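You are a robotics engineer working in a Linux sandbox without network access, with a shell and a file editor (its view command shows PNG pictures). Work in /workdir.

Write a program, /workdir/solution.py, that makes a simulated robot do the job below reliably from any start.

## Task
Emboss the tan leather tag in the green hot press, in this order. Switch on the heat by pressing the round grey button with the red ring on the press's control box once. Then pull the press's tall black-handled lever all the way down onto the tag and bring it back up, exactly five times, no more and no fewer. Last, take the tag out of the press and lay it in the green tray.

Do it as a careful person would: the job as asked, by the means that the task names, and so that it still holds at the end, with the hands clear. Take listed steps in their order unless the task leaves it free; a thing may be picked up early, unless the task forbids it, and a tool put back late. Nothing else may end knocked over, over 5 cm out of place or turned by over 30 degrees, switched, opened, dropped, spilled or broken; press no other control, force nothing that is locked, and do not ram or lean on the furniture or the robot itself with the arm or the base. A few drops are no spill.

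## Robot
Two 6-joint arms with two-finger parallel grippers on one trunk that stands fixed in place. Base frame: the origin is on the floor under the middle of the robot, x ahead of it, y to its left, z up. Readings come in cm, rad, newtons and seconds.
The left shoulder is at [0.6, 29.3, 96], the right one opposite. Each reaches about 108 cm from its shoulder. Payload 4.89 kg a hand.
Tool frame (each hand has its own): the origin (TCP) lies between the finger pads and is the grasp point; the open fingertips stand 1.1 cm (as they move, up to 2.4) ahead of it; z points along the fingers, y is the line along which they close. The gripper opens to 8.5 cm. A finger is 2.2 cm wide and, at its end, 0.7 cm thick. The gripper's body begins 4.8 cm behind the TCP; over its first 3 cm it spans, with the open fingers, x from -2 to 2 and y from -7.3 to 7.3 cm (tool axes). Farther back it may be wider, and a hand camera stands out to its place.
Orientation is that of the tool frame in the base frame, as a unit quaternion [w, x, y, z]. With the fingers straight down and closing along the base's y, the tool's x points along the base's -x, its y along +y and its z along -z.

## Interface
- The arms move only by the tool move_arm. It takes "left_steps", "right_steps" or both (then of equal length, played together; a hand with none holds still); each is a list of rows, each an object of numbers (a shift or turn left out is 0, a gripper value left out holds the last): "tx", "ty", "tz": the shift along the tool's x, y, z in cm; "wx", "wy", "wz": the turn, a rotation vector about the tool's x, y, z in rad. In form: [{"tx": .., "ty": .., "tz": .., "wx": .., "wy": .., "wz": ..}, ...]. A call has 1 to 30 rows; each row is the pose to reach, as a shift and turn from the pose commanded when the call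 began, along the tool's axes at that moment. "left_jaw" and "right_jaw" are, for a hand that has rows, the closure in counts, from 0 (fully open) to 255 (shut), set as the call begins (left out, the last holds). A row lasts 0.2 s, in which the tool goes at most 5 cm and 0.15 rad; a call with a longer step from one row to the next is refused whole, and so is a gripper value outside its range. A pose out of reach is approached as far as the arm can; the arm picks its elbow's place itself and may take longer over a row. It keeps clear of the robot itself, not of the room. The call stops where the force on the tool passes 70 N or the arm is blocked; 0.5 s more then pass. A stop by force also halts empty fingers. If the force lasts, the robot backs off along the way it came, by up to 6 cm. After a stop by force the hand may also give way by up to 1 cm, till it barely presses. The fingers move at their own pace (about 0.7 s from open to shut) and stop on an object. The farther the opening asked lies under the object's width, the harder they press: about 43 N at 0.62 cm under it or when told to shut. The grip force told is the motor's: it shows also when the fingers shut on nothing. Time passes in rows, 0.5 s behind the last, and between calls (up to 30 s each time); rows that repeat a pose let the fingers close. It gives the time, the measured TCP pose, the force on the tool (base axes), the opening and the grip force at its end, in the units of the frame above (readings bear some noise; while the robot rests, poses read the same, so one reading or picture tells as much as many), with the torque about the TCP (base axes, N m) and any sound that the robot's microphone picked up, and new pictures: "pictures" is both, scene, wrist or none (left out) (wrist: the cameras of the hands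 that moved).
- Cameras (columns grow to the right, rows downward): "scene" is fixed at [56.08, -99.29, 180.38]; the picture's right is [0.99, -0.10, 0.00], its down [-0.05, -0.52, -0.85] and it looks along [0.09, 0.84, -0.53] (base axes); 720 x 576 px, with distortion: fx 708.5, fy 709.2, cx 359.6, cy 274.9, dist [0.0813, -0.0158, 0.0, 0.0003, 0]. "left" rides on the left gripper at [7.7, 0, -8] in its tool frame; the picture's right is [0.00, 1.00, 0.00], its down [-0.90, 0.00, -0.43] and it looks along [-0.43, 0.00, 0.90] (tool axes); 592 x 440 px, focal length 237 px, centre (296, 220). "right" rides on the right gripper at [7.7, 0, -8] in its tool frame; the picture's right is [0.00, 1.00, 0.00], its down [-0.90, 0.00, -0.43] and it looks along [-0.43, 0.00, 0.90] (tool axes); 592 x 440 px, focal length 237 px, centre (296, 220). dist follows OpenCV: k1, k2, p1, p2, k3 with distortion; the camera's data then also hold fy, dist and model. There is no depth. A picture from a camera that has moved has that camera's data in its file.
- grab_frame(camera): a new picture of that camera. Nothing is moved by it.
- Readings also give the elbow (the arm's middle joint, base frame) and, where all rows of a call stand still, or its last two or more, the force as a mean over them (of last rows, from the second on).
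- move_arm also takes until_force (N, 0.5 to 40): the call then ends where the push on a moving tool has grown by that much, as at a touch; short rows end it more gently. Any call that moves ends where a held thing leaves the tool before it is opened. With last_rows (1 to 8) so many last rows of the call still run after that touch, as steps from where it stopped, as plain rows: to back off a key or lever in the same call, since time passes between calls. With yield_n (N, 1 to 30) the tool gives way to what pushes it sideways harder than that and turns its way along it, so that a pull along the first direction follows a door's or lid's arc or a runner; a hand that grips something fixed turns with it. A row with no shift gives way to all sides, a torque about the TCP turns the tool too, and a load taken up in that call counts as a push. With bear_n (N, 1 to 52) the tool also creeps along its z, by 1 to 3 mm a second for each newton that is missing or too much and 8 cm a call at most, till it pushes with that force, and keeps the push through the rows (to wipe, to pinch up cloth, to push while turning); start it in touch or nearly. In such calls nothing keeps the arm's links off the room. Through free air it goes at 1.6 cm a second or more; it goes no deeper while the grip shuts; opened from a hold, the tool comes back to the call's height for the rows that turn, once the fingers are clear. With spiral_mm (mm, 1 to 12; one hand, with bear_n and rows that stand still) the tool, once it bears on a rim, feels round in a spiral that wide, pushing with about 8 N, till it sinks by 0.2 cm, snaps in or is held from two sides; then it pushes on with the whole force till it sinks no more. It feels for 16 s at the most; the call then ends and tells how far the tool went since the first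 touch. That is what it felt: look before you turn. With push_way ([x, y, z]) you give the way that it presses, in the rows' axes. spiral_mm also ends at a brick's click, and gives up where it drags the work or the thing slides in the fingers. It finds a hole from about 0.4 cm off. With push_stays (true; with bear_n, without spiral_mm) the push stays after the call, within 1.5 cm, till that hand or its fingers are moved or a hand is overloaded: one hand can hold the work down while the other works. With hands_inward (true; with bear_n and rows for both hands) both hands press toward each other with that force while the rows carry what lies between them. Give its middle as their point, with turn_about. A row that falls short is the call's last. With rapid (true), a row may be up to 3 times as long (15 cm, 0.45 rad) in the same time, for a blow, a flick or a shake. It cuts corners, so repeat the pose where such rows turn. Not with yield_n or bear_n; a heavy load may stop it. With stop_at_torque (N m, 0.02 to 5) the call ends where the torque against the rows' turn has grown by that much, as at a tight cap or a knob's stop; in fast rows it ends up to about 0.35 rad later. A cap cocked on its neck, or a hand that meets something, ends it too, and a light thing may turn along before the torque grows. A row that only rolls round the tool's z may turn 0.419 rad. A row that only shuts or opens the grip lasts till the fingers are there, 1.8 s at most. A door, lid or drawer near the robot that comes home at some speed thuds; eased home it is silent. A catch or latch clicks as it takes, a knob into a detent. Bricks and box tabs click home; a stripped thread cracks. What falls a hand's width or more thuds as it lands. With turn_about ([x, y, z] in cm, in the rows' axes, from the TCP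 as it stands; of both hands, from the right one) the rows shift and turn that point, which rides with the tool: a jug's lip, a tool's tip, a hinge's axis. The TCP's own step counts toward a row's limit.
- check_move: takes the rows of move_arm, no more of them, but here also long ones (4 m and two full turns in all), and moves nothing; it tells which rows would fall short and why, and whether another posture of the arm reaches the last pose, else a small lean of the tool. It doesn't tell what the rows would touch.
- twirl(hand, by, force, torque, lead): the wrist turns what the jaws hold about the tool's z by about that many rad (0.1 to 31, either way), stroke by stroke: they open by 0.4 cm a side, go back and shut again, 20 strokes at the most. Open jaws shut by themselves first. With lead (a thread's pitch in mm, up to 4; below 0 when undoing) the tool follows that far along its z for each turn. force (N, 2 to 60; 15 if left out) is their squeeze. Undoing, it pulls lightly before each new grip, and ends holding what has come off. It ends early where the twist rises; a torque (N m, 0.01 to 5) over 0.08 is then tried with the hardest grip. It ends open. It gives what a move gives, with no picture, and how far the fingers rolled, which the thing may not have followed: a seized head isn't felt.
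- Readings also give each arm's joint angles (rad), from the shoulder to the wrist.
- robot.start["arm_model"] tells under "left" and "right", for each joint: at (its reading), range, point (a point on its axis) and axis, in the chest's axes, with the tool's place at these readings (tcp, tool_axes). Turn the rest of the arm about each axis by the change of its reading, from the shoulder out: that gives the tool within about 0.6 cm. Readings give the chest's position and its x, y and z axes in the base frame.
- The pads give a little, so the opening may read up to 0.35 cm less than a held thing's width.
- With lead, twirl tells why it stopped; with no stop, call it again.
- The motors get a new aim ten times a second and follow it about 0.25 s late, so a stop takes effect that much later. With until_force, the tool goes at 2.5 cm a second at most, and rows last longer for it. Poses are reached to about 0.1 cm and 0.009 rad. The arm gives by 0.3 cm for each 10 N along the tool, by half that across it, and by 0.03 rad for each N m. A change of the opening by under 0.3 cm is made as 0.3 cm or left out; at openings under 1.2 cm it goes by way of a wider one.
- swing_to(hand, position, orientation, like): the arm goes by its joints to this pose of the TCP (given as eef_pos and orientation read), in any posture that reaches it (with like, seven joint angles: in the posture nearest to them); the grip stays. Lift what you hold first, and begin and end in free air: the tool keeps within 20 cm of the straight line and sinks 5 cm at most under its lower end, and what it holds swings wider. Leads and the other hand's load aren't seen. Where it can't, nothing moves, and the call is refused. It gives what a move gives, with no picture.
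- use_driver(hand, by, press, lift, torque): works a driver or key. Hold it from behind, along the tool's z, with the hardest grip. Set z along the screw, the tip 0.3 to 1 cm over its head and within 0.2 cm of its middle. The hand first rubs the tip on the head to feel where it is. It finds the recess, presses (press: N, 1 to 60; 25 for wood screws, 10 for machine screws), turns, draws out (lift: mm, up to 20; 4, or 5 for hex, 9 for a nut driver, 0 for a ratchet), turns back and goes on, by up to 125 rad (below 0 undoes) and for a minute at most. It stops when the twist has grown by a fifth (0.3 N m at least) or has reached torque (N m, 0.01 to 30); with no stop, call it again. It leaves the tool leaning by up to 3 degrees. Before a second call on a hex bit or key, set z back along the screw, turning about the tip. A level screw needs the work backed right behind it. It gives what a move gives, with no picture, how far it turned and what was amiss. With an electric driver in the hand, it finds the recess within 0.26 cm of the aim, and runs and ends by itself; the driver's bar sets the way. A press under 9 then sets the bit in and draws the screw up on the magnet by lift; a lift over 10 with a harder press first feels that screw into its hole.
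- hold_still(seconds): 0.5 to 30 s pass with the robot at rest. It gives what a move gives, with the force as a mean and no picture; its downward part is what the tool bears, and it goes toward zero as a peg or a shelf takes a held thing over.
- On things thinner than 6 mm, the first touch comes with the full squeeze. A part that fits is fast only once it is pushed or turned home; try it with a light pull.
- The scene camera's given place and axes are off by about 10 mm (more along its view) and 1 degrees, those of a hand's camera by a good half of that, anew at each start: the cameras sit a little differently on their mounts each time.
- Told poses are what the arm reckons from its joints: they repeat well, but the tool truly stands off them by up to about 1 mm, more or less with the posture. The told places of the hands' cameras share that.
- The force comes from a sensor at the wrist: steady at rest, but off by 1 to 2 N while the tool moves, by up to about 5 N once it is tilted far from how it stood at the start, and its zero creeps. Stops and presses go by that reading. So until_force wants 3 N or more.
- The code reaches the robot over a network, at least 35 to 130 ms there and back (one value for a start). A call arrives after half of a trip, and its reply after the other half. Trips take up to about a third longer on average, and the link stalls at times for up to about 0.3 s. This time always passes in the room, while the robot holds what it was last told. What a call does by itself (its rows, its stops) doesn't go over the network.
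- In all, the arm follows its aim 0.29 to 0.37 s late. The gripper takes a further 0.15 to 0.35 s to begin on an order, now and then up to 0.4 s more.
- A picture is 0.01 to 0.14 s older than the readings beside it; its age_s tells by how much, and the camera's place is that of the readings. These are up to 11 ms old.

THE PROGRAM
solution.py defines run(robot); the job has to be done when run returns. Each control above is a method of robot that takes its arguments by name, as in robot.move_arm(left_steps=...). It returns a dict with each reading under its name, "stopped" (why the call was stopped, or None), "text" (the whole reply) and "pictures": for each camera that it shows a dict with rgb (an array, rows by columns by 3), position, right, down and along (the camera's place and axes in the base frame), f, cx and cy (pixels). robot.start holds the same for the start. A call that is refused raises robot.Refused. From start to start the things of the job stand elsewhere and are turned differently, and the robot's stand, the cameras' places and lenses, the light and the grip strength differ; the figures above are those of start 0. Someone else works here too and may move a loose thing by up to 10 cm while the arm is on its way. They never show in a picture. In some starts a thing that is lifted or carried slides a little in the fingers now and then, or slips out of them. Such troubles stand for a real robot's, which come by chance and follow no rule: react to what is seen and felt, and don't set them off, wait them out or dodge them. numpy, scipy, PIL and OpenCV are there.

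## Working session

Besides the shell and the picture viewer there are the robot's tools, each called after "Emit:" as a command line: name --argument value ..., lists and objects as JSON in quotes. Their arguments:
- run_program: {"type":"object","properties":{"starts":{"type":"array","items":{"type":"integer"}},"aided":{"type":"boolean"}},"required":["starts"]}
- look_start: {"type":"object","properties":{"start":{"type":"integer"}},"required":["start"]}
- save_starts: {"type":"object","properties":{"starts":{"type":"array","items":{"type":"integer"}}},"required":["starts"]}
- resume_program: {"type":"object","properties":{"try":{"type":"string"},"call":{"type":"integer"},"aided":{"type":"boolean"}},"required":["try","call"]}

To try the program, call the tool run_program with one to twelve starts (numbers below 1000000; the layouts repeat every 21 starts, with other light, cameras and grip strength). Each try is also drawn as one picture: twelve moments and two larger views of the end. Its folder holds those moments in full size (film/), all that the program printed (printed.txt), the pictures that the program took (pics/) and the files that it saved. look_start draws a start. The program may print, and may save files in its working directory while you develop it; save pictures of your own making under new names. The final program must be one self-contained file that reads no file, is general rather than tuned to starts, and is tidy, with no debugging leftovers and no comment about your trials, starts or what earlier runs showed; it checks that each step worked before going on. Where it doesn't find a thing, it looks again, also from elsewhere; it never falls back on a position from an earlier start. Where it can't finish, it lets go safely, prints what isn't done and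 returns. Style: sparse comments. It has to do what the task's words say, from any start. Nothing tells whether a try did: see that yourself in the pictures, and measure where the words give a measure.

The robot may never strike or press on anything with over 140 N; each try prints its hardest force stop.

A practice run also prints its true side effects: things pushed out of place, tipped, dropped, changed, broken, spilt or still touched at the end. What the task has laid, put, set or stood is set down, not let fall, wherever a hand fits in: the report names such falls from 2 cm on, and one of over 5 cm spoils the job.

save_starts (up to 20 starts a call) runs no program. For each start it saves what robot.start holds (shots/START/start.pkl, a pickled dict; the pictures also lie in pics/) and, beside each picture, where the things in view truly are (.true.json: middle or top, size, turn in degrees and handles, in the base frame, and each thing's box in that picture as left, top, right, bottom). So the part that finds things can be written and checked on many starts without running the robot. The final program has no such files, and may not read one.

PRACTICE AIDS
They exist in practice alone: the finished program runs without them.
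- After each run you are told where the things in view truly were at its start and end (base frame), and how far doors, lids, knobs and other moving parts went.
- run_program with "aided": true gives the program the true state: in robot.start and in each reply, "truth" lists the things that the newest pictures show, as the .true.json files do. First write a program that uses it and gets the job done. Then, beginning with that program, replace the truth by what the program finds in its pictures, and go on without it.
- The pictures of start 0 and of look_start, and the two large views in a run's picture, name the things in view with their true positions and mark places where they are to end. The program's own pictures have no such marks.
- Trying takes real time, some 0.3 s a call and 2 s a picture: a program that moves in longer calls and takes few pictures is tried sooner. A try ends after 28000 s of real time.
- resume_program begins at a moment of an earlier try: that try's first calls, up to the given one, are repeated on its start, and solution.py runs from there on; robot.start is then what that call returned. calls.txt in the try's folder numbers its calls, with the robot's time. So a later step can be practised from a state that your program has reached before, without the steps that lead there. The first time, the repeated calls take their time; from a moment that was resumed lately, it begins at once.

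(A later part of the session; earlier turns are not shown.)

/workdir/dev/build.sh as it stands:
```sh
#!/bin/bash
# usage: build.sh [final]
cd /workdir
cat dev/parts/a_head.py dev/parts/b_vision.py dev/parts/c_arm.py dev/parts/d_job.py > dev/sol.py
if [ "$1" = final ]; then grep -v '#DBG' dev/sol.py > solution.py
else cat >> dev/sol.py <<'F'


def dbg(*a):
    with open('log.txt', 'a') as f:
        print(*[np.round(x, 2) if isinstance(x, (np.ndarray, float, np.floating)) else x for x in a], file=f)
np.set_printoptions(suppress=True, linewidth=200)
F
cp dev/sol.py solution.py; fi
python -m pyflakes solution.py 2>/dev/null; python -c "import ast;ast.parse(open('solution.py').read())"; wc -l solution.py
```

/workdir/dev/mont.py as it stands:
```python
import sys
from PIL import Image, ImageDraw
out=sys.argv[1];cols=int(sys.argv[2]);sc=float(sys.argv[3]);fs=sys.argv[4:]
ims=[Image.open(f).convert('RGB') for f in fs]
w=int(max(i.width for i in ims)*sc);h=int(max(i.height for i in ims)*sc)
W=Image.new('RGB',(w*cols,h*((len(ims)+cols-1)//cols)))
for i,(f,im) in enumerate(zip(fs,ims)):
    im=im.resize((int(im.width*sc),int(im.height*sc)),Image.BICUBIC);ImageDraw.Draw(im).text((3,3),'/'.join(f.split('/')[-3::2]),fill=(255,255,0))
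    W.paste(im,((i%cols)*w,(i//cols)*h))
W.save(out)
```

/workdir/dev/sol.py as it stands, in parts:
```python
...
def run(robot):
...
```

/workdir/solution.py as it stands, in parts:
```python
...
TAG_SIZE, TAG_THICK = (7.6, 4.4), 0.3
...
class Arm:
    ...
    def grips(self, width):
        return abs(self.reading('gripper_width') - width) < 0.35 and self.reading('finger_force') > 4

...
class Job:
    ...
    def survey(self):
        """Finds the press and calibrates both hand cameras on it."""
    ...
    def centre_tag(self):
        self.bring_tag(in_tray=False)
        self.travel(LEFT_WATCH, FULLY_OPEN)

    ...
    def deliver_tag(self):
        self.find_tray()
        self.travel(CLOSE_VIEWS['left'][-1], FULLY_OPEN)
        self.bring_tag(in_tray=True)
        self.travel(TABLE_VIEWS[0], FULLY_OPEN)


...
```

View /tmp/m.png

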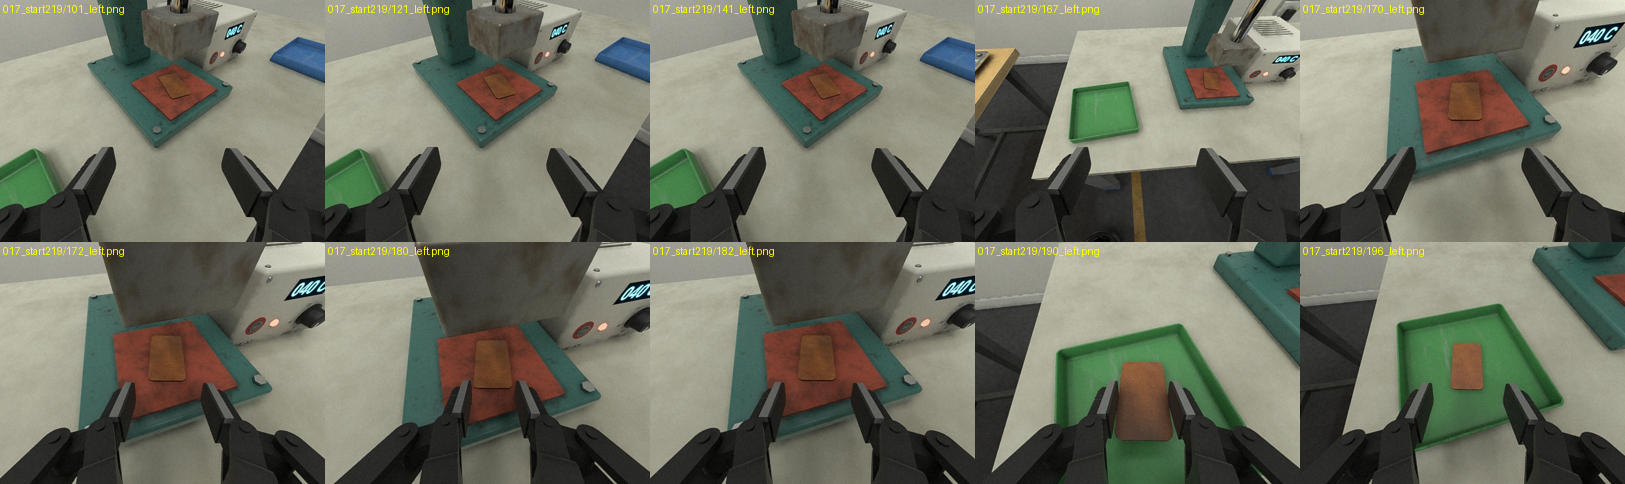

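Emit:
run_program --starts '[221,222,223,224,225,226,227,228,229,230,231,210]'

```text
start 221: the program ran to its end; ended at 265 s after 153 calls; force stops 0; side effects: none; picture: runs/018_start221/film.png
truly, at the start (base frame, cm): heat switch of the press middle [83.0, -21.5, 79.0], slid to -0.0 (shut 0.0, open 0.2); press lever middle [88.8, -2.0, 116.6], turned to -0.0 degrees (shut 0.0, open 90.0); tan leather tag middle [79.6, -7.4, 78.3], turned 71.0 degrees; tray for finished tags top [75.4, 34.6, 74.8], turned -89.0 degrees
truly, at the end (base frame, cm): heat switch of the press middle [83.0, -21.5, 79.0], slid to -0.0 (shut 0.0, open 0.2); press lever middle [88.8, -2.0, 116.6], turned to -0.0 degrees (shut 0.0, open 90.0); tan leather tag middle [76.6, 35.0, 75.1], turned 179.0 degrees; tray for finished tags top [75.4, 34.6, 74.8], turned -89.0 degrees; tray for finished tags middle [75.4, 34.6, 75.7], turned -89.0 degrees; tray of blank tags middle [73.0, -41.7, 75.7], turned 0.0 degrees; heated die middle [82.0, -7.0, 91.3], slid to 0.0 (shut 0.0, open 6.9); temperature dial of the press middle [81.9, -31.5, 79.3], turned to 0.0 degrees (shut 0.0, open 270.0)
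truly, parts that move: heat switch of the press slides from 0 (shut) to 2 (open) mm: -0 at the start, -0 to 1 on the way, -0 at the end; press lever turns from 0 (shut) to 90 (open) degrees: -0 at the start, -0 to 86.2 on the way, -0 at the end; heated die slides from 0 (shut) to 69 (open) mm: -0 at the start, -0 to 66.1 on the way, 0 at the end; temperature dial of the press turns from 0 (shut) to 270 (open) degrees: 0 at the start, 0 to 0 on the way, 0 at the end
Done: heat on, 5 strokes made, tag in the green tray.

start 222: the program ran to its end; ended at 241 s after 143 calls; force stops 0; side effects: none; picture: runs/018_start222/film.png
truly, at the start (base frame, cm): heat switch of the press middle [83.0, -21.5, 79.0], slid to -0.0 (shut 0.0, open 0.2); press lever middle [88.8, -2.0, 116.6], turned to -0.0 degrees (shut 0.0, open 90.0); tan leather tag middle [85.1, -8.1, 78.3], turned 144.0 degrees; tray for finished tags top [87.5, 23.9, 74.8], turned -77.0 degrees
truly, at the end (base frame, cm): heat switch of the press middle [83.0, -21.5, 79.0], slid to -0.0 (shut 0.0, open 0.2); press lever middle [88.8, -2.0, 116.6], turned to -0.0 degrees (shut 0.0, open 90.0); tan leather tag middle [86.8, 23.8, 75.1], turned -170.0 degrees; tray for finished tags top [87.5, 23.9, 74.8], turned -77.0 degrees; tray of blank tags middle [73.0, -48.9, 75.7], turned 0.0 degrees; heated die middle [82.0, -7.0, 91.3], slid to 0.0 (shut 0.0, open 6.9); temperature dial of the press middle [81.9, -31.5, 79.3], turned to 0.0 degrees (shut 0.0, open 270.0); tray for finished tags middle [87.5, 23.9, 75.7], turned -77.0 degrees
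truly, parts that move: heat switch of the press slides from 0 (shut) to 2 (open) mm: -0 at the start, -0 to 1 on the way, -0 at the end; press lever turns from 0 (shut) to 90 (open) degrees: -0 at the start, -0 to 86.2 on the way, -0 at the end; heated die slides from 0 (shut) to 69 (open) mm: -0 at the start, -0 to 66.1 on the way, 0 at the end; temperature dial of the press turns from 0 (shut) to 270 (open) degrees: 0 at the start, 0 to 0 on the way, 0 at the end
Done: heat on, 5 strokes made, tag in the green tray.

start 223: the program ran to its end; ended at 276 s after 151 calls; force stops 0; side effects: none; picture: runs/018_start223/film.png
truly, at the start (base frame, cm): heat switch of the press middle [83.0, -21.5, 79.0], slid to -0.0 (shut 0.0, open 0.2); press lever middle [88.8, -2.0, 116.6], turned to -0.0 degrees (shut 0.0, open 90.0); tan leather tag middle [78.8, -3.6, 78.3], turned -102.0 degrees; tray for finished tags top [76.2, 15.8, 74.8], turned 171.0 degrees
truly, at the end (base frame, cm): heat switch of the press middle [83.0, -21.5, 79.0], slid to -0.0 (shut 0.0, open 0.2); press lever middle [88.8, -2.0, 116.6], turned to -0.0 degrees (shut 0.0, open 90.0); tan leather tag middle [77.4, 15.6, 75.1], turned -10.0 degrees; tray for finished tags top [76.2, 15.8, 74.8], turned 171.0 degrees; tray for finished tags middle [76.2, 15.8, 75.7], turned 171.0 degrees; heated die middle [82.0, -7.0, 91.3], slid to 0.0 (shut 0.0, open 6.9); temperature dial of the press middle [81.9, -31.5, 79.3], turned to 0.0 degrees (shut 0.0, open 270.0); tray of blank tags middle [82.6, -52.0, 75.7], turned 0.0 degrees
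truly, parts that move: heat switch of the press slides from 0 (shut) to 2 (open) mm: -0 at the start, -0 to 1 on the way, -0 at the end; press lever turns from 0 (shut) to 90 (open) degrees: -0 at the start, -0 to 86.2 on the way, -0 at the end; heated die slides from 0 (shut) to 69 (open) mm: -0 at the start, -0 to 66.1 on the way, 0 at the end; temperature dial of the press turns from 0 (shut) to 270 (open) degrees: 0 at the start, 0 to 0 on the way, 0 at the end
Done: heat on, 5 strokes made, tag in the green tray.

start 224: the program ran to its end; ended at 243 s after 145 calls; force stops 0; side effects: none; picture: runs/018_start224/film.png
truly, at the start (base frame, cm): heat switch of the press middle [83.0, -26.5, 79.0], slid to -0.0 (shut 0.0, open 0.2); press lever middle [88.8, -7.0, 116.6], turned to -0.0 degrees (shut 0.0, open 90.0); tan leather tag middle [79.9, -14.3, 78.3], turned -47.0 degrees; tray for finished tags top [76.6, 14.0, 74.8], turned 8.0 degrees
truly, at the end (base frame, cm): heat switch of the press middle [83.0, -26.5, 79.0], slid to -0.0 (shut 0.0, open 0.2); press lever middle [88.8, -7.0, 116.6], turned to -0.0 degrees (shut 0.0, open 90.0); tan leather tag middle [76.3, 13.9, 75.1], turned 10.0 degrees; tray for finished tags top [76.6, 14.0, 74.8], turned 8.0 degrees; tray for finished tags middle [76.6, 14.0, 75.7], turned 8.0 degrees; heated die middle [82.0, -12.0, 91.3], slid to 0.0 (shut 0.0, open 6.9); temperature dial of the press middle [81.9, -36.5, 79.3], turned to 0.0 degrees (shut 0.0, open 270.0); tray of blank tags middle [77.4, -57.0, 75.7], turned 0.0 degrees
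truly, parts that move: heat switch of the press slides from 0 (shut) to 2 (open) mm: -0 at the start, -0 to 0.8 on the way, -0 at the end; press lever turns from 0 (shut) to 90 (open) degrees: -0 at the start, -0 to 86.2 on the way, -0 at the end; heated die slides from 0 (shut) to 69 (open) mm: -0 at the start, -0 to 66.1 on the way, 0 at the end; temperature dial of the press turns from 0 (shut) to 270 (open) degrees: 0 at the start, 0 to 0 on the way, 0 at the end
Done: heat on, 5 strokes made, tag in the green tray.

start 225: the program ran to its end; ended at 254 s after 144 calls; force stops 0; side effects: none; picture: runs/018_start225/film.png
truly, at the start (base frame, cm): press lever middle [88.8, -2.0, 116.6], turned to -0.0 degrees (shut 0.0, open 90.0); tan leather tag middle [80.2, -3.7, 78.3], turned 148.0 degrees; tray for finished tags top [80.7, 18.5, 74.8], turned 153.0 degrees
truly, at the end (base frame, cm): heat switch of the press middle [83.0, -21.5, 79.0], slid to -0.0 (shut 0.0, open 0.2); press lever middle [88.8, -2.0, 116.6], turned to -0.0 degrees (shut 0.0, open 90.0); tan leather tag middle [81.9, 18.1, 75.1], turned 160.0 degrees; tray for finished tags top [80.7, 18.5, 74.8], turned 153.0 degrees; tray for finished tags middle [80.7, 18.5, 75.7], turned 153.0 degrees; tray of blank tags middle [73.0, -40.0, 75.7], turned 0.0 degrees; heated die middle [82.0, -7.0, 91.3], slid to 0.0 (shut 0.0, open 6.9); temperature dial of the press middle [81.9, -31.5, 79.3], turned to 0.0 degrees (shut 0.0, open 270.0)
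truly, parts that move: press lever turns from 0 (shut) to 90 (open) degrees: -0 at the start, -0 to 86.2 on the way, -0 at the end; heated die slides from 0 (shut) to 69 (open) mm: -0 at the start, -0 to 66.1 on the way, 0 at the end; temperature dial of the press turns from 0 (shut) to 270 (open) degrees: 0 at the start, 0 to 0 on the way, 0 at the end; heat switch of the press slides from 0 (shut) to 2 (open) mm: -0 at the start, -0 to 1.1 on the way, -0 at the end
Done: heat on, 5 strokes made, tag in the green tray.

start 226: the program ran to its end; ended at 266 s after 151 calls; force stops 0; side effects: none; picture: runs/018_start226/film.png
truly, at the start (base frame, cm): press lever middle [88.8, -7.0, 116.6], turned to -0.0 degrees (shut 0.0, open 90.0); tan leather tag middle [84.3, -13.9, 78.3], turned -136.0 degrees; tray for finished tags top [89.8, 19.0, 74.8], turned 123.0 degrees
truly, at the end (base frame, cm): heat switch of the press middle [83.0, -26.5, 79.0], slid to -0.0 (shut 0.0, open 0.2); press lever middle [88.8, -7.0, 116.6], turned to -0.0 degrees (shut 0.0, open 90.0); tan leather tag middle [89.8, 18.9, 75.1], turned 120.0 degrees; tray for finished tags top [89.8, 19.0, 74.8], turned 123.0 degrees; tray of blank tags middle [73.0, -52.1, 75.7], turned 0.0 degrees; heated die middle [82.0, -12.0, 91.3], slid to 0.0 (shut 0.0, open 6.9); temperature dial of the press middle [81.9, -36.5, 79.3], turned to 0.0 degrees (shut 0.0, open 270.0); tray for finished tags middle [89.8, 19.0, 75.7], turned 123.0 degrees
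truly, parts that move: press lever turns from 0 (shut) to 90 (open) degrees: -0 at the start, -0 to 86.2 on the way, -0 at the end; heated die slides from 0 (shut) to 69 (open) mm: -0 at the start, -0 to 66.1 on the way, 0 at the end; temperature dial of the press turns from 0 (shut) to 270 (open) degrees: 0 at the start, 0 to 0 on the way, 0 at the end; heat switch of the press slides from 0 (shut) to 2 (open) mm: -0 at the start, -0 to 1.1 on the way, -0 at the end
Done: heat on, 5 strokes made, tag in the green tray.

start 227: the program ran to its end; ended at 264 s after 152 calls; force stops 0; side effects: none; picture: runs/018_start227/film.png
truly, at the start (base frame, cm): heat switch of the press middle [83.0, -16.5, 79.0], slid to -0.0 (shut 0.0, open 0.2); press lever middle [88.8, 3.0, 116.6], turned to -0.0 degrees (shut 0.0, open 90.0); tan leather tag middle [84.7, -3.4, 78.3], turned -129.0 degrees; tray for finished tags top [68.9, 23.7, 74.8], turned -28.0 degrees
truly, at the end (base frame, cm): heat switch of the press middle [83.0, -16.5, 79.0], slid to -0.0 (shut 0.0, open 0.2); press lever middle [88.8, 3.0, 116.6], turned to -0.0 degrees (shut 0.0, open 90.0); tan leather tag middle [68.9, 23.7, 75.1], turned 150.0 degrees; tray for finished tags top [68.9, 23.7, 74.8], turned -28.0 degrees; tray for finished tags middle [68.9, 23.7, 75.7], turned -28.0 degrees; heated die middle [82.0, -2.0, 91.3], slid to 0.0 (shut 0.0, open 6.9); temperature dial of the press middle [81.9, -26.5, 79.3], turned to 0.0 degrees (shut 0.0, open 270.0); tray of blank tags middle [73.0, -55.0, 75.7], turned 0.0 degrees
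truly, parts that move: heat switch of the press slides from 0 (shut) to 2 (open) mm: -0 at the start, -0 to 1.1 on the way, -0 at the end; press lever turns from 0 (shut) to 90 (open) degrees: -0 at the start, -0 to 86.2 on the way, -0 at the end; heated die slides from 0 (shut) to 69 (open) mm: -0 at the start, -0 to 66.1 on the way, 0 at the end; temperature dial of the press turns from 0 (shut) to 270 (open) degrees: 0 at the start, 0 to 0 on the way, 0 at the end
Done: heat on, 5 strokes made, tag in the green tray.

start 228: the program ran to its end; ended at 262 s after 149 calls; force stops 0; side effects: none; picture: runs/018_start228/film.png
truly, at the start (base frame, cm): heat switch of the press middle [83.0, -26.5, 79.0], slid to -0.0 (shut 0.0, open 0.2); press lever middle [88.8, -7.0, 116.6], turned to -0.0 degrees (shut 0.0, open 90.0); tan leather tag middle [85.4, -11.3, 78.3], turned -69.0 degrees; tray for finished tags top [103.4, 23.2, 74.8], turned 150.0 degrees
truly, at the end (base frame, cm): heat switch of the press middle [83.0, -26.5, 79.0], slid to -0.0 (shut 0.0, open 0.2); press lever middle [88.8, -7.0, 116.6], turned to -0.0 degrees (shut 0.0, open 90.0); tan leather tag middle [105.0, 22.9, 75.1], turned -20.0 degrees; tray for finished tags top [103.4, 23.2, 74.8], turned 150.0 degrees; heated die middle [82.0, -12.0, 91.3], slid to 0.0 (shut 0.0, open 6.9); temperature dial of the press middle [81.9, -36.5, 79.3], turned to 0.0 degrees (shut 0.0, open 270.0)
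truly, parts that move: heat switch of the press slides from 0 (shut) to 2 (open) mm: -0 at the start, -0 to 1 on the way, -0 at the end; press lever turns from 0 (shut) to 90 (open) degrees: -0 at the start, -0 to 86.2 on the way, -0 at the end; heated die slides from 0 (shut) to 69 (open) mm: -0 at the start, -0 to 66.1 on the way, 0 at the end; temperature dial of the press turns from 0 (shut) to 270 (open) degrees: 0 at the start, 0 to 0 on the way, 0 at the end
Done: heat on, 5 strokes made, tag in the green tray.

start 229: the program ran to its end; ended at 249 s after 145 calls; force stops 0; side effects: none; picture: runs/018_start229/film.png
truly, at the start (base frame, cm): heat switch of the press middle [83.0, -21.5, 79.0], slid to -0.0 (shut 0.0, open 0.2); press lever middle [88.8, -2.0, 116.6], turned to -0.0 degrees (shut 0.0, open 90.0); tan leather tag middle [82.7, -8.9, 78.3], turned 156.0 degrees; tray for finished tags top [87.4, 33.4, 74.8], turned 9.0 degrees
truly, at the end (base frame, cm): heat switch of the press middle [83.0, -21.5, 79.0], slid to -0.0 (shut 0.0, open 0.2); press lever middle [88.8, -2.0, 116.6], turned to -0.0 degrees (shut 0.0, open 90.0); tan leather tag middle [86.8, 33.8, 75.1], turned -170.0 degrees; tray for finished tags top [87.4, 33.4, 74.8], turned 9.0 degrees; tray of blank tags middle [66.3, -52.0, 75.7], turned 0.0 degrees; heated die middle [82.0, -7.0, 91.3], slid to 0.0 (shut 0.0, open 6.9); temperature dial of the press middle [81.9, -31.5, 79.3], turned to 0.0 degrees (shut 0.0, open 270.0); tray for finished tags middle [87.4, 33.4, 75.7], turned 9.0 degrees
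truly, parts that move: heat switch of the press slides from 0 (shut) to 2 (open) mm: -0 at the start, -0 to 1.1 on the way, -0 at the end; press lever turns from 0 (shut) to 90 (open) degrees: -0 at the start, -0 to 86.2 on the way, -0 at the end; heated die slides from 0 (shut) to 69 (open) mm: -0 at the start, -0 to 66.1 on the way, 0 at the end; temperature dial of the press turns from 0 (shut) to 270 (open) degrees: 0 at the start, 0 to 0 on the way, 0 at the end; glue scale tare button slides from 0 (shut) to 2 (open) mm: -0 at the start, -0 to -0 on the way, -0 at the end
Done: heat on, 5 strokes made, tag in the green tray.

start 230: the program ran to its end; ended at 254 s after 144 calls; force stops 0; side effects: none; picture: runs/018_start230/film.png
truly, at the start (base frame, cm): press lever middle [88.8, -7.0, 116.6], turned to -0.0 degrees (shut 0.0, open 90.0); tan leather tag middle [84.6, -9.2, 78.3], turned 2.0 degrees; tray for finished tags top [81.3, 13.1, 74.8], turned -105.0 degrees
truly, at the end (base frame, cm): heat switch of the press middle [83.0, -26.5, 79.0], slid to -0.0 (shut 0.0, open 0.2); press lever middle [88.8, -7.0, 116.6], turned to -0.0 degrees (shut 0.0, open 90.0); tan leather tag middle [80.8, 11.8, 75.1], turned -21.0 degrees; tray for finished tags top [81.3, 13.1, 74.8], turned -105.0 degrees; tray for finished tags middle [81.3, 13.1, 75.7], turned -105.0 degrees; heated die middle [82.0, -12.0, 91.3], slid to 0.0 (shut 0.0, open 6.9); temperature dial of the press middle [81.9, -36.5, 79.3], turned to 0.0 degrees (shut 0.0, open 270.0); tray of blank tags middle [73.0, -64.7, 75.7], turned 0.0 degrees
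truly, parts that move: press lever turns from 0 (shut) to 90 (open) degrees: -0 at the start, -0 to 86.2 on the way, -0 at the end; heated die slides from 0 (shut) to 69 (open) mm: -0 at the start, -0 to 66.1 on the way, 0 at the end; temperature dial of the press turns from 0 (shut) to 270 (open) degrees: 0 at the start, 0 to 0 on the way, 0 at the end; heat switch of the press slides from 0 (shut) to 2 (open) mm: -0 at the start, -0 to 1 on the way, -0 at the end
Done: heat on, 5 strokes made, tag in the green tray.

start 231: the program ran to its end; ended at 273 s after 150 calls; force stops 0; side effects: none; picture: runs/018_start231/film.png
truly, at the start (base frame, cm): heat switch of the press middle [83.0, -16.5, 79.0], slid to -0.0 (shut 0.0, open 0.2); press lever middle [88.8, 3.0, 116.6], turned to -0.0 degrees (shut 0.0, open 90.0); tan leather tag middle [82.5, -4.4, 78.3], turned -138.0 degrees; tray for finished tags top [65.9, 35.7, 74.8], turned -10.0 degrees
truly, at the end (base frame, cm): heat switch of the press middle [83.0, -16.5, 79.0], slid to -0.0 (shut 0.0, open 0.2); press lever middle [88.8, 3.0, 116.6], turned to -0.0 degrees (shut 0.0, open 90.0); tan leather tag middle [66.0, 35.9, 75.1], turned 170.0 degrees; tray for finished tags top [65.9, 35.7, 74.8], turned -10.0 degrees; tray for finished tags middle [65.9, 35.7, 75.7], turned -10.0 degrees; tray of blank tags middle [67.5, -47.0, 75.7], turned 0.0 degrees; heated die middle [82.0, -2.0, 91.3], slid to 0.0 (shut 0.0, open 6.9); temperature dial of the press middle [81.9, -26.5, 79.3], turned to 0.0 degrees (shut 0.0, open 270.0)
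truly, parts that move: heat switch of the press slides from 0 (shut) to 2 (open) mm: -0 at the start, -0 to 1 on the way, -0 at the end; press lever turns from 0 (shut) to 90 (open) degrees: -0 at the start, -0 to 86.2 on the way, -0 at the end; heated die slides from 0 (shut) to 69 (open) mm: -0 at the start, -0 to 66.1 on the way, 0 at the end; temperature dial of the press turns from 0 (shut) to 270 (open) degrees: 0 at the start, 0 to 0 on the way, 0 at the end
Done: heat on, 5 strokes made, tag in the green tray.

start 210: the program ran to its end; ended at 264 s after 149 calls; force stops 0; side effects: none; picture: runs/018_start210/film.png
truly, at the start (base frame, cm): press lever middle [88.8, 3.0, 116.6], turned to -0.0 degrees (shut 0.0, open 90.0); tan leather tag middle [82.5, -4.4, 78.3], turned -138.0 degrees; tray for finished tags top [65.9, 35.7, 74.8], turned -10.0 degrees
truly, at the end (base frame, cm): heat switch of the press middle [83.0, -16.5, 79.0], slid to -0.0 (shut 0.0, open 0.2); press lever middle [88.8, 3.0, 116.6], turned to -0.0 degrees (shut 0.0, open 90.0); tan leather tag middle [65.7, 35.7, 75.1], turned 170.0 degrees; tray for finished tags top [65.9, 35.7, 74.8], turned -10.0 degrees; tray for finished tags middle [65.9, 35.7, 75.7], turned -10.0 degrees; tray of blank tags middle [67.5, -47.0, 75.7], turned 0.0 degrees; heated die middle [82.0, -2.0, 91.3], slid to 0.0 (shut 0.0, open 6.9); temperature dial of the press middle [81.9, -26.5, 79.3], turned to 0.0 degrees (shut 0.0, open 270.0)
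truly, parts that move: press lever turns from 0 (shut) to 90 (open) degrees: -0 at the start, -0 to 86.2 on the way, -0 at the end; heated die slides from 0 (shut) to 69 (open) mm: -0 at the start, -0 to 66.1 on the way, 0 at the end; temperature dial of the press turns from 0 (shut) to 270 (open) degrees: 0 at the start, 0 to 0 on the way, 0 at the end; heat switch of the press slides from 0 (shut) to 2 (open) mm: -0 at the start, -0 to 0.9 on the way, -0 at the end
Done: heat on, 5 strokes made, tag in the green tray.
```

```bash
cd /workdir && for d in runs/018_start*; do echo -n "$(basename $d): hold_still $(grep -c hold_still $d/calls.txt); "; done; echo; python3 - <<'E'
import glob
from PIL import Image,ImageDraw
ds=sorted(glob.glob('runs/018_start*'))
W,H=620,200
m=Image.new('RGB',(W*3,H*4))
for i,d in enumerate(ds):
    im=Image.open(d+'/film.png').convert('RGB')
    t=im.crop((0,600,im.width,im.height)).resize((W,H),Image.LANCZOS)
    ImageDraw.Draw(t).text((2,2),d[-3:],fill='yellow')
    m.paste(t,((i%3)*W,(i//3)*H))
m.save('/tmp/m.png')
fs=[]
for d in ds:
    l=sorted(glob.glob(d+'/pics/*_left.png'))
    fs+=[l[-4],l[-1]]
import subprocess
subprocess.run(['python3','dev/mont.py','/tmp/m2.png','6','0.5']+fs)
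E
```

```text
018_start210: hold_still 5; 018_start221: hold_still 5; 018_start222: hold_still 5; 018_start223: hold_still 5; 018_start224: hold_still 5; 018_start225: hold_still 5; 018_start226: hold_still 5; 018_start227: hold_still 5; 018_start228: hold_still 5; 018_start229: hold_still 5; 018_start230: hold_still 5; 018_start231: hold_still 5; 
```

View /tmp/m2.png

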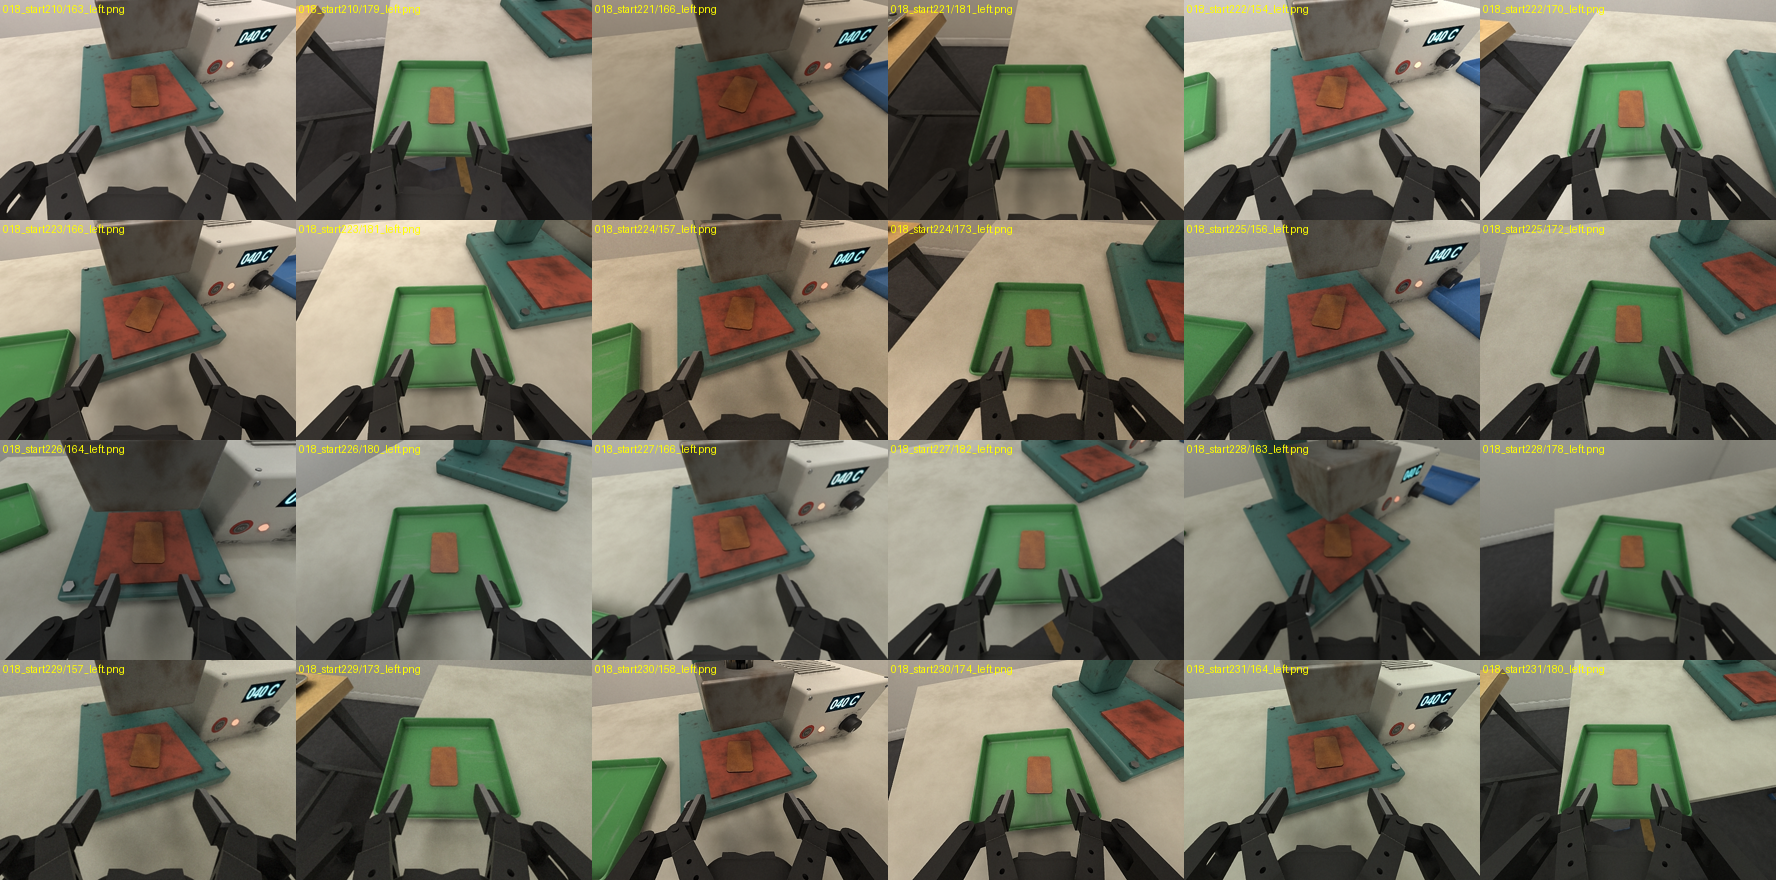

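```bash
cd /workdir && bash dev/build.sh && cat >> solution.py <<'E'


def run(robot):
    job = Job(robot)
    seed = int(np.asarray(robot.start['pictures']['left']['rgb'], np.int64).sum())
    state = {'left': 1 if robot.start['left_eef_pos'][0] * 100 % 2 < 1 else 3}
    plain = job.see_tray
    def see_tray(view):
        if job.left.grips(TAG_SIZE[1]) and state['left'] > 0:
            state['left'] -= 1
            return False
        return plain(view)
    print('blind looks', state['left'])
    job.see_tray = see_tray
    job.survey(); job.centre_tag(); job.deliver_tag()
    print('Done')
E
```

```text
1112 solution.py
```

Emit:
run_program --starts '[210,221,227]' --aided true

```text
start 210: the program ran to its end; ended at 134 s after 79 calls; force stops 0; side effects: none; picture: runs/019_start210/film.png
truly, at the start (base frame, cm): press lever middle [88.8, 3.0, 116.6], turned to -0.0 degrees (shut 0.0, open 90.0); tan leather tag middle [82.5, -4.4, 78.3], turned -138.0 degrees; tray for finished tags top [65.9, 35.7, 74.8], turned -10.0 degrees
truly, at the end (base frame, cm): heat switch of the press middle [83.0, -16.5, 79.0], slid to -0.0 (shut 0.0, open 0.2); press lever middle [88.8, 3.0, 116.6], turned to -0.0 degrees (shut 0.0, open 90.0); tan leather tag middle [65.7, 35.7, 75.1], turned 170.0 degrees; tray for finished tags top [65.9, 35.7, 74.8], turned -10.0 degrees; tray for finished tags middle [65.9, 35.7, 75.7], turned -10.0 degrees; tray of blank tags middle [67.5, -47.0, 75.7], turned 0.0 degrees; heated die middle [82.0, -2.0, 91.3], slid to -0.0 (shut 0.0, open 6.9); temperature dial of the press middle [81.9, -26.5, 79.3], turned to 0.0 degrees (shut 0.0, open 270.0)
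truly, parts that move: press lever turns from 0 (shut) to 90 (open) degrees: -0 at the start, -0 to -0 on the way, -0 at the end; heated die slides from 0 (shut) to 69 (open) mm: -0 at the start, -0 to -0 on the way, -0 at the end; temperature dial of the press turns from 0 (shut) to 270 (open) degrees: 0 at the start, 0 to 0 on the way, 0 at the end; heat switch of the press slides from 0 (shut) to 2 (open) mm: -0 at the start, -0 to -0 on the way, -0 at the end
blind looks 3
Trying again: the tray is out of sight or out of reach.
Trying again: the fingers missed the tag.
Done

start 221: the program ran to its end; ended at 98 s after 61 calls; force stops 0; side effects: none; picture: runs/019_start221/film.png
truly, at the start (base frame, cm): heat switch of the press middle [83.0, -21.5, 79.0], slid to -0.0 (shut 0.0, open 0.2); press lever middle [88.8, -2.0, 116.6], turned to -0.0 degrees (shut 0.0, open 90.0); tan leather tag middle [79.6, -7.4, 78.3], turned 71.0 degrees; tray for finished tags top [75.4, 34.6, 74.8], turned -89.0 degrees
truly, at the end (base frame, cm): heat switch of the press middle [83.0, -21.5, 79.0], slid to -0.0 (shut 0.0, open 0.2); press lever middle [88.8, -2.0, 116.6], turned to -0.0 degrees (shut 0.0, open 90.0); tan leather tag middle [76.5, 35.0, 75.1], turned 180.0 degrees; tray for finished tags top [75.4, 34.6, 74.8], turned -89.0 degrees; tray for finished tags middle [75.4, 34.6, 75.7], turned -89.0 degrees; tray of blank tags middle [73.0, -41.7, 75.7], turned 0.0 degrees; heated die middle [82.0, -7.0, 91.3], slid to -0.0 (shut 0.0, open 6.9); temperature dial of the press middle [81.9, -31.5, 79.3], turned to 0.0 degrees (shut 0.0, open 270.0)
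truly, parts that move: heat switch of the press slides from 0 (shut) to 2 (open) mm: -0 at the start, -0 to -0 on the way, -0 at the end; press lever turns from 0 (shut) to 90 (open) degrees: -0 at the start, -0 to -0 on the way, -0 at the end; heated die slides from 0 (shut) to 69 (open) mm: -0 at the start, -0 to -0 on the way, -0 at the end; temperature dial of the press turns from 0 (shut) to 270 (open) degrees: 0 at the start, 0 to 0 on the way, 0 at the end
blind looks 1
Done

start 227: the program ran to its end; ended at 116 s after 70 calls; force stops 0; side effects: none; picture: runs/019_start227/film.png
truly, at the start (base frame, cm): heat switch of the press middle [83.0, -16.5, 79.0], slid to -0.0 (shut 0.0, open 0.2); press lever middle [88.8, 3.0, 116.6], turned to -0.0 degrees (shut 0.0, open 90.0); tan leather tag middle [84.7, -3.4, 78.3], turned -129.0 degrees; tray for finished tags top [68.9, 23.7, 74.8], turned -28.0 degrees
truly, at the end (base frame, cm): heat switch of the press middle [83.0, -16.5, 79.0], slid to -0.0 (shut 0.0, open 0.2); press lever middle [88.8, 3.0, 116.6], turned to -0.0 degrees (shut 0.0, open 90.0); tan leather tag middle [69.0, 23.8, 75.1], turned 150.0 degrees; tray for finished tags top [68.9, 23.7, 74.8], turned -28.0 degrees; tray for finished tags middle [68.9, 23.7, 75.7], turned -28.0 degrees; temperature dial of the press middle [81.9, -26.5, 79.3], turned to 0.0 degrees (shut 0.0, open 270.0); heated die middle [82.0, -2.0, 91.3], slid to -0.0 (shut 0.0, open 6.9); tray of blank tags middle [73.0, -55.0, 75.7], turned 0.0 degrees
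truly, parts that move: heat switch of the press slides from 0 (shut) to 2 (open) mm: -0 at the start, -0 to -0 on the way, -0 at the end; press lever turns from 0 (shut) to 90 (open) degrees: -0 at the start, -0 to -0 on the way, -0 at the end; heated die slides from 0 (shut) to 69 (open) mm: -0 at the start, -0 to -0 on the way, -0 at the end; temperature dial of the press turns from 0 (shut) to 270 (open) degrees: 0 at the start, 0 to 0 on the way, 0 at the end
blind looks 3
Trying again: the tray is out of sight or out of reach.
Done
```

```bash
cd /workdir && bash dev/build.sh final && cmp solution.py dev/final_v4.py && echo same; grep -v '^  tray' runs/019_start210/log.txt; python3 dev/mont.py /tmp/m.png 4 0.7 $(ls runs/019_start210/pics/*_left.png | tail -8)
```

```text
1093 solution.py
same
press [81.94 -1.98 78.08  0.05] 98.0 [ 0.47  0.87 -0.34 -0.08  0.42 -0.94] [15.59 34.09  0.35 15.49 33.99  0.34]
tag [ 0.56 -2.37  0.3 ] 42.16 1.0 0.0
tag [ 0.49 -2.39  0.3 ] 42.09 1.0 0.0
touch True [-0.03  0.02  0.01] [-0.58 -2.45  0.3 ] 0.0 27
dragged -0.3 [0.9 0.6 5. ] [ 0.   -0.01 -0.03]
tag [ 0.07 -0.18  0.3 ] -9.78 1.0 0.0
tag [-0.04 -0.12  0.3 ] -9.82 1.0 0.0
tag [-0.01 -0.15  0.3 ] -9.85 1.0 0.0
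touch True [0.07 0.   0.01] [-1.61  0.15  0.  ] 180 31
grip 4.41 17.2
tag [ 0.03 -0.04  0.3 ] -10.49 1.0 0.0
tag [-0.16 -0.87  0.3 ] -8.82 1.0 0.0
touch True [ 0.08 -0.07  0.31] [-1.74 -0.62  0.  ] 180 31
grip 3.94 0.2
tag [-0.38 -2.67  0.3 ] -8.58 1.0 0.0
tag [-0.41 -2.67  0.3 ] -8.62 1.0 0.0
touch True [ 0.01 -0.04  0.03] [-1.97 -2.44  0.  ] 180 31
grip 4.41 17.6
touch True [0.04 0.04 0.09] [-17.83  37.99  -3.15] -10 35
tag [-16.3   37.76  -2.85] -10.23 1.0 0.0
```

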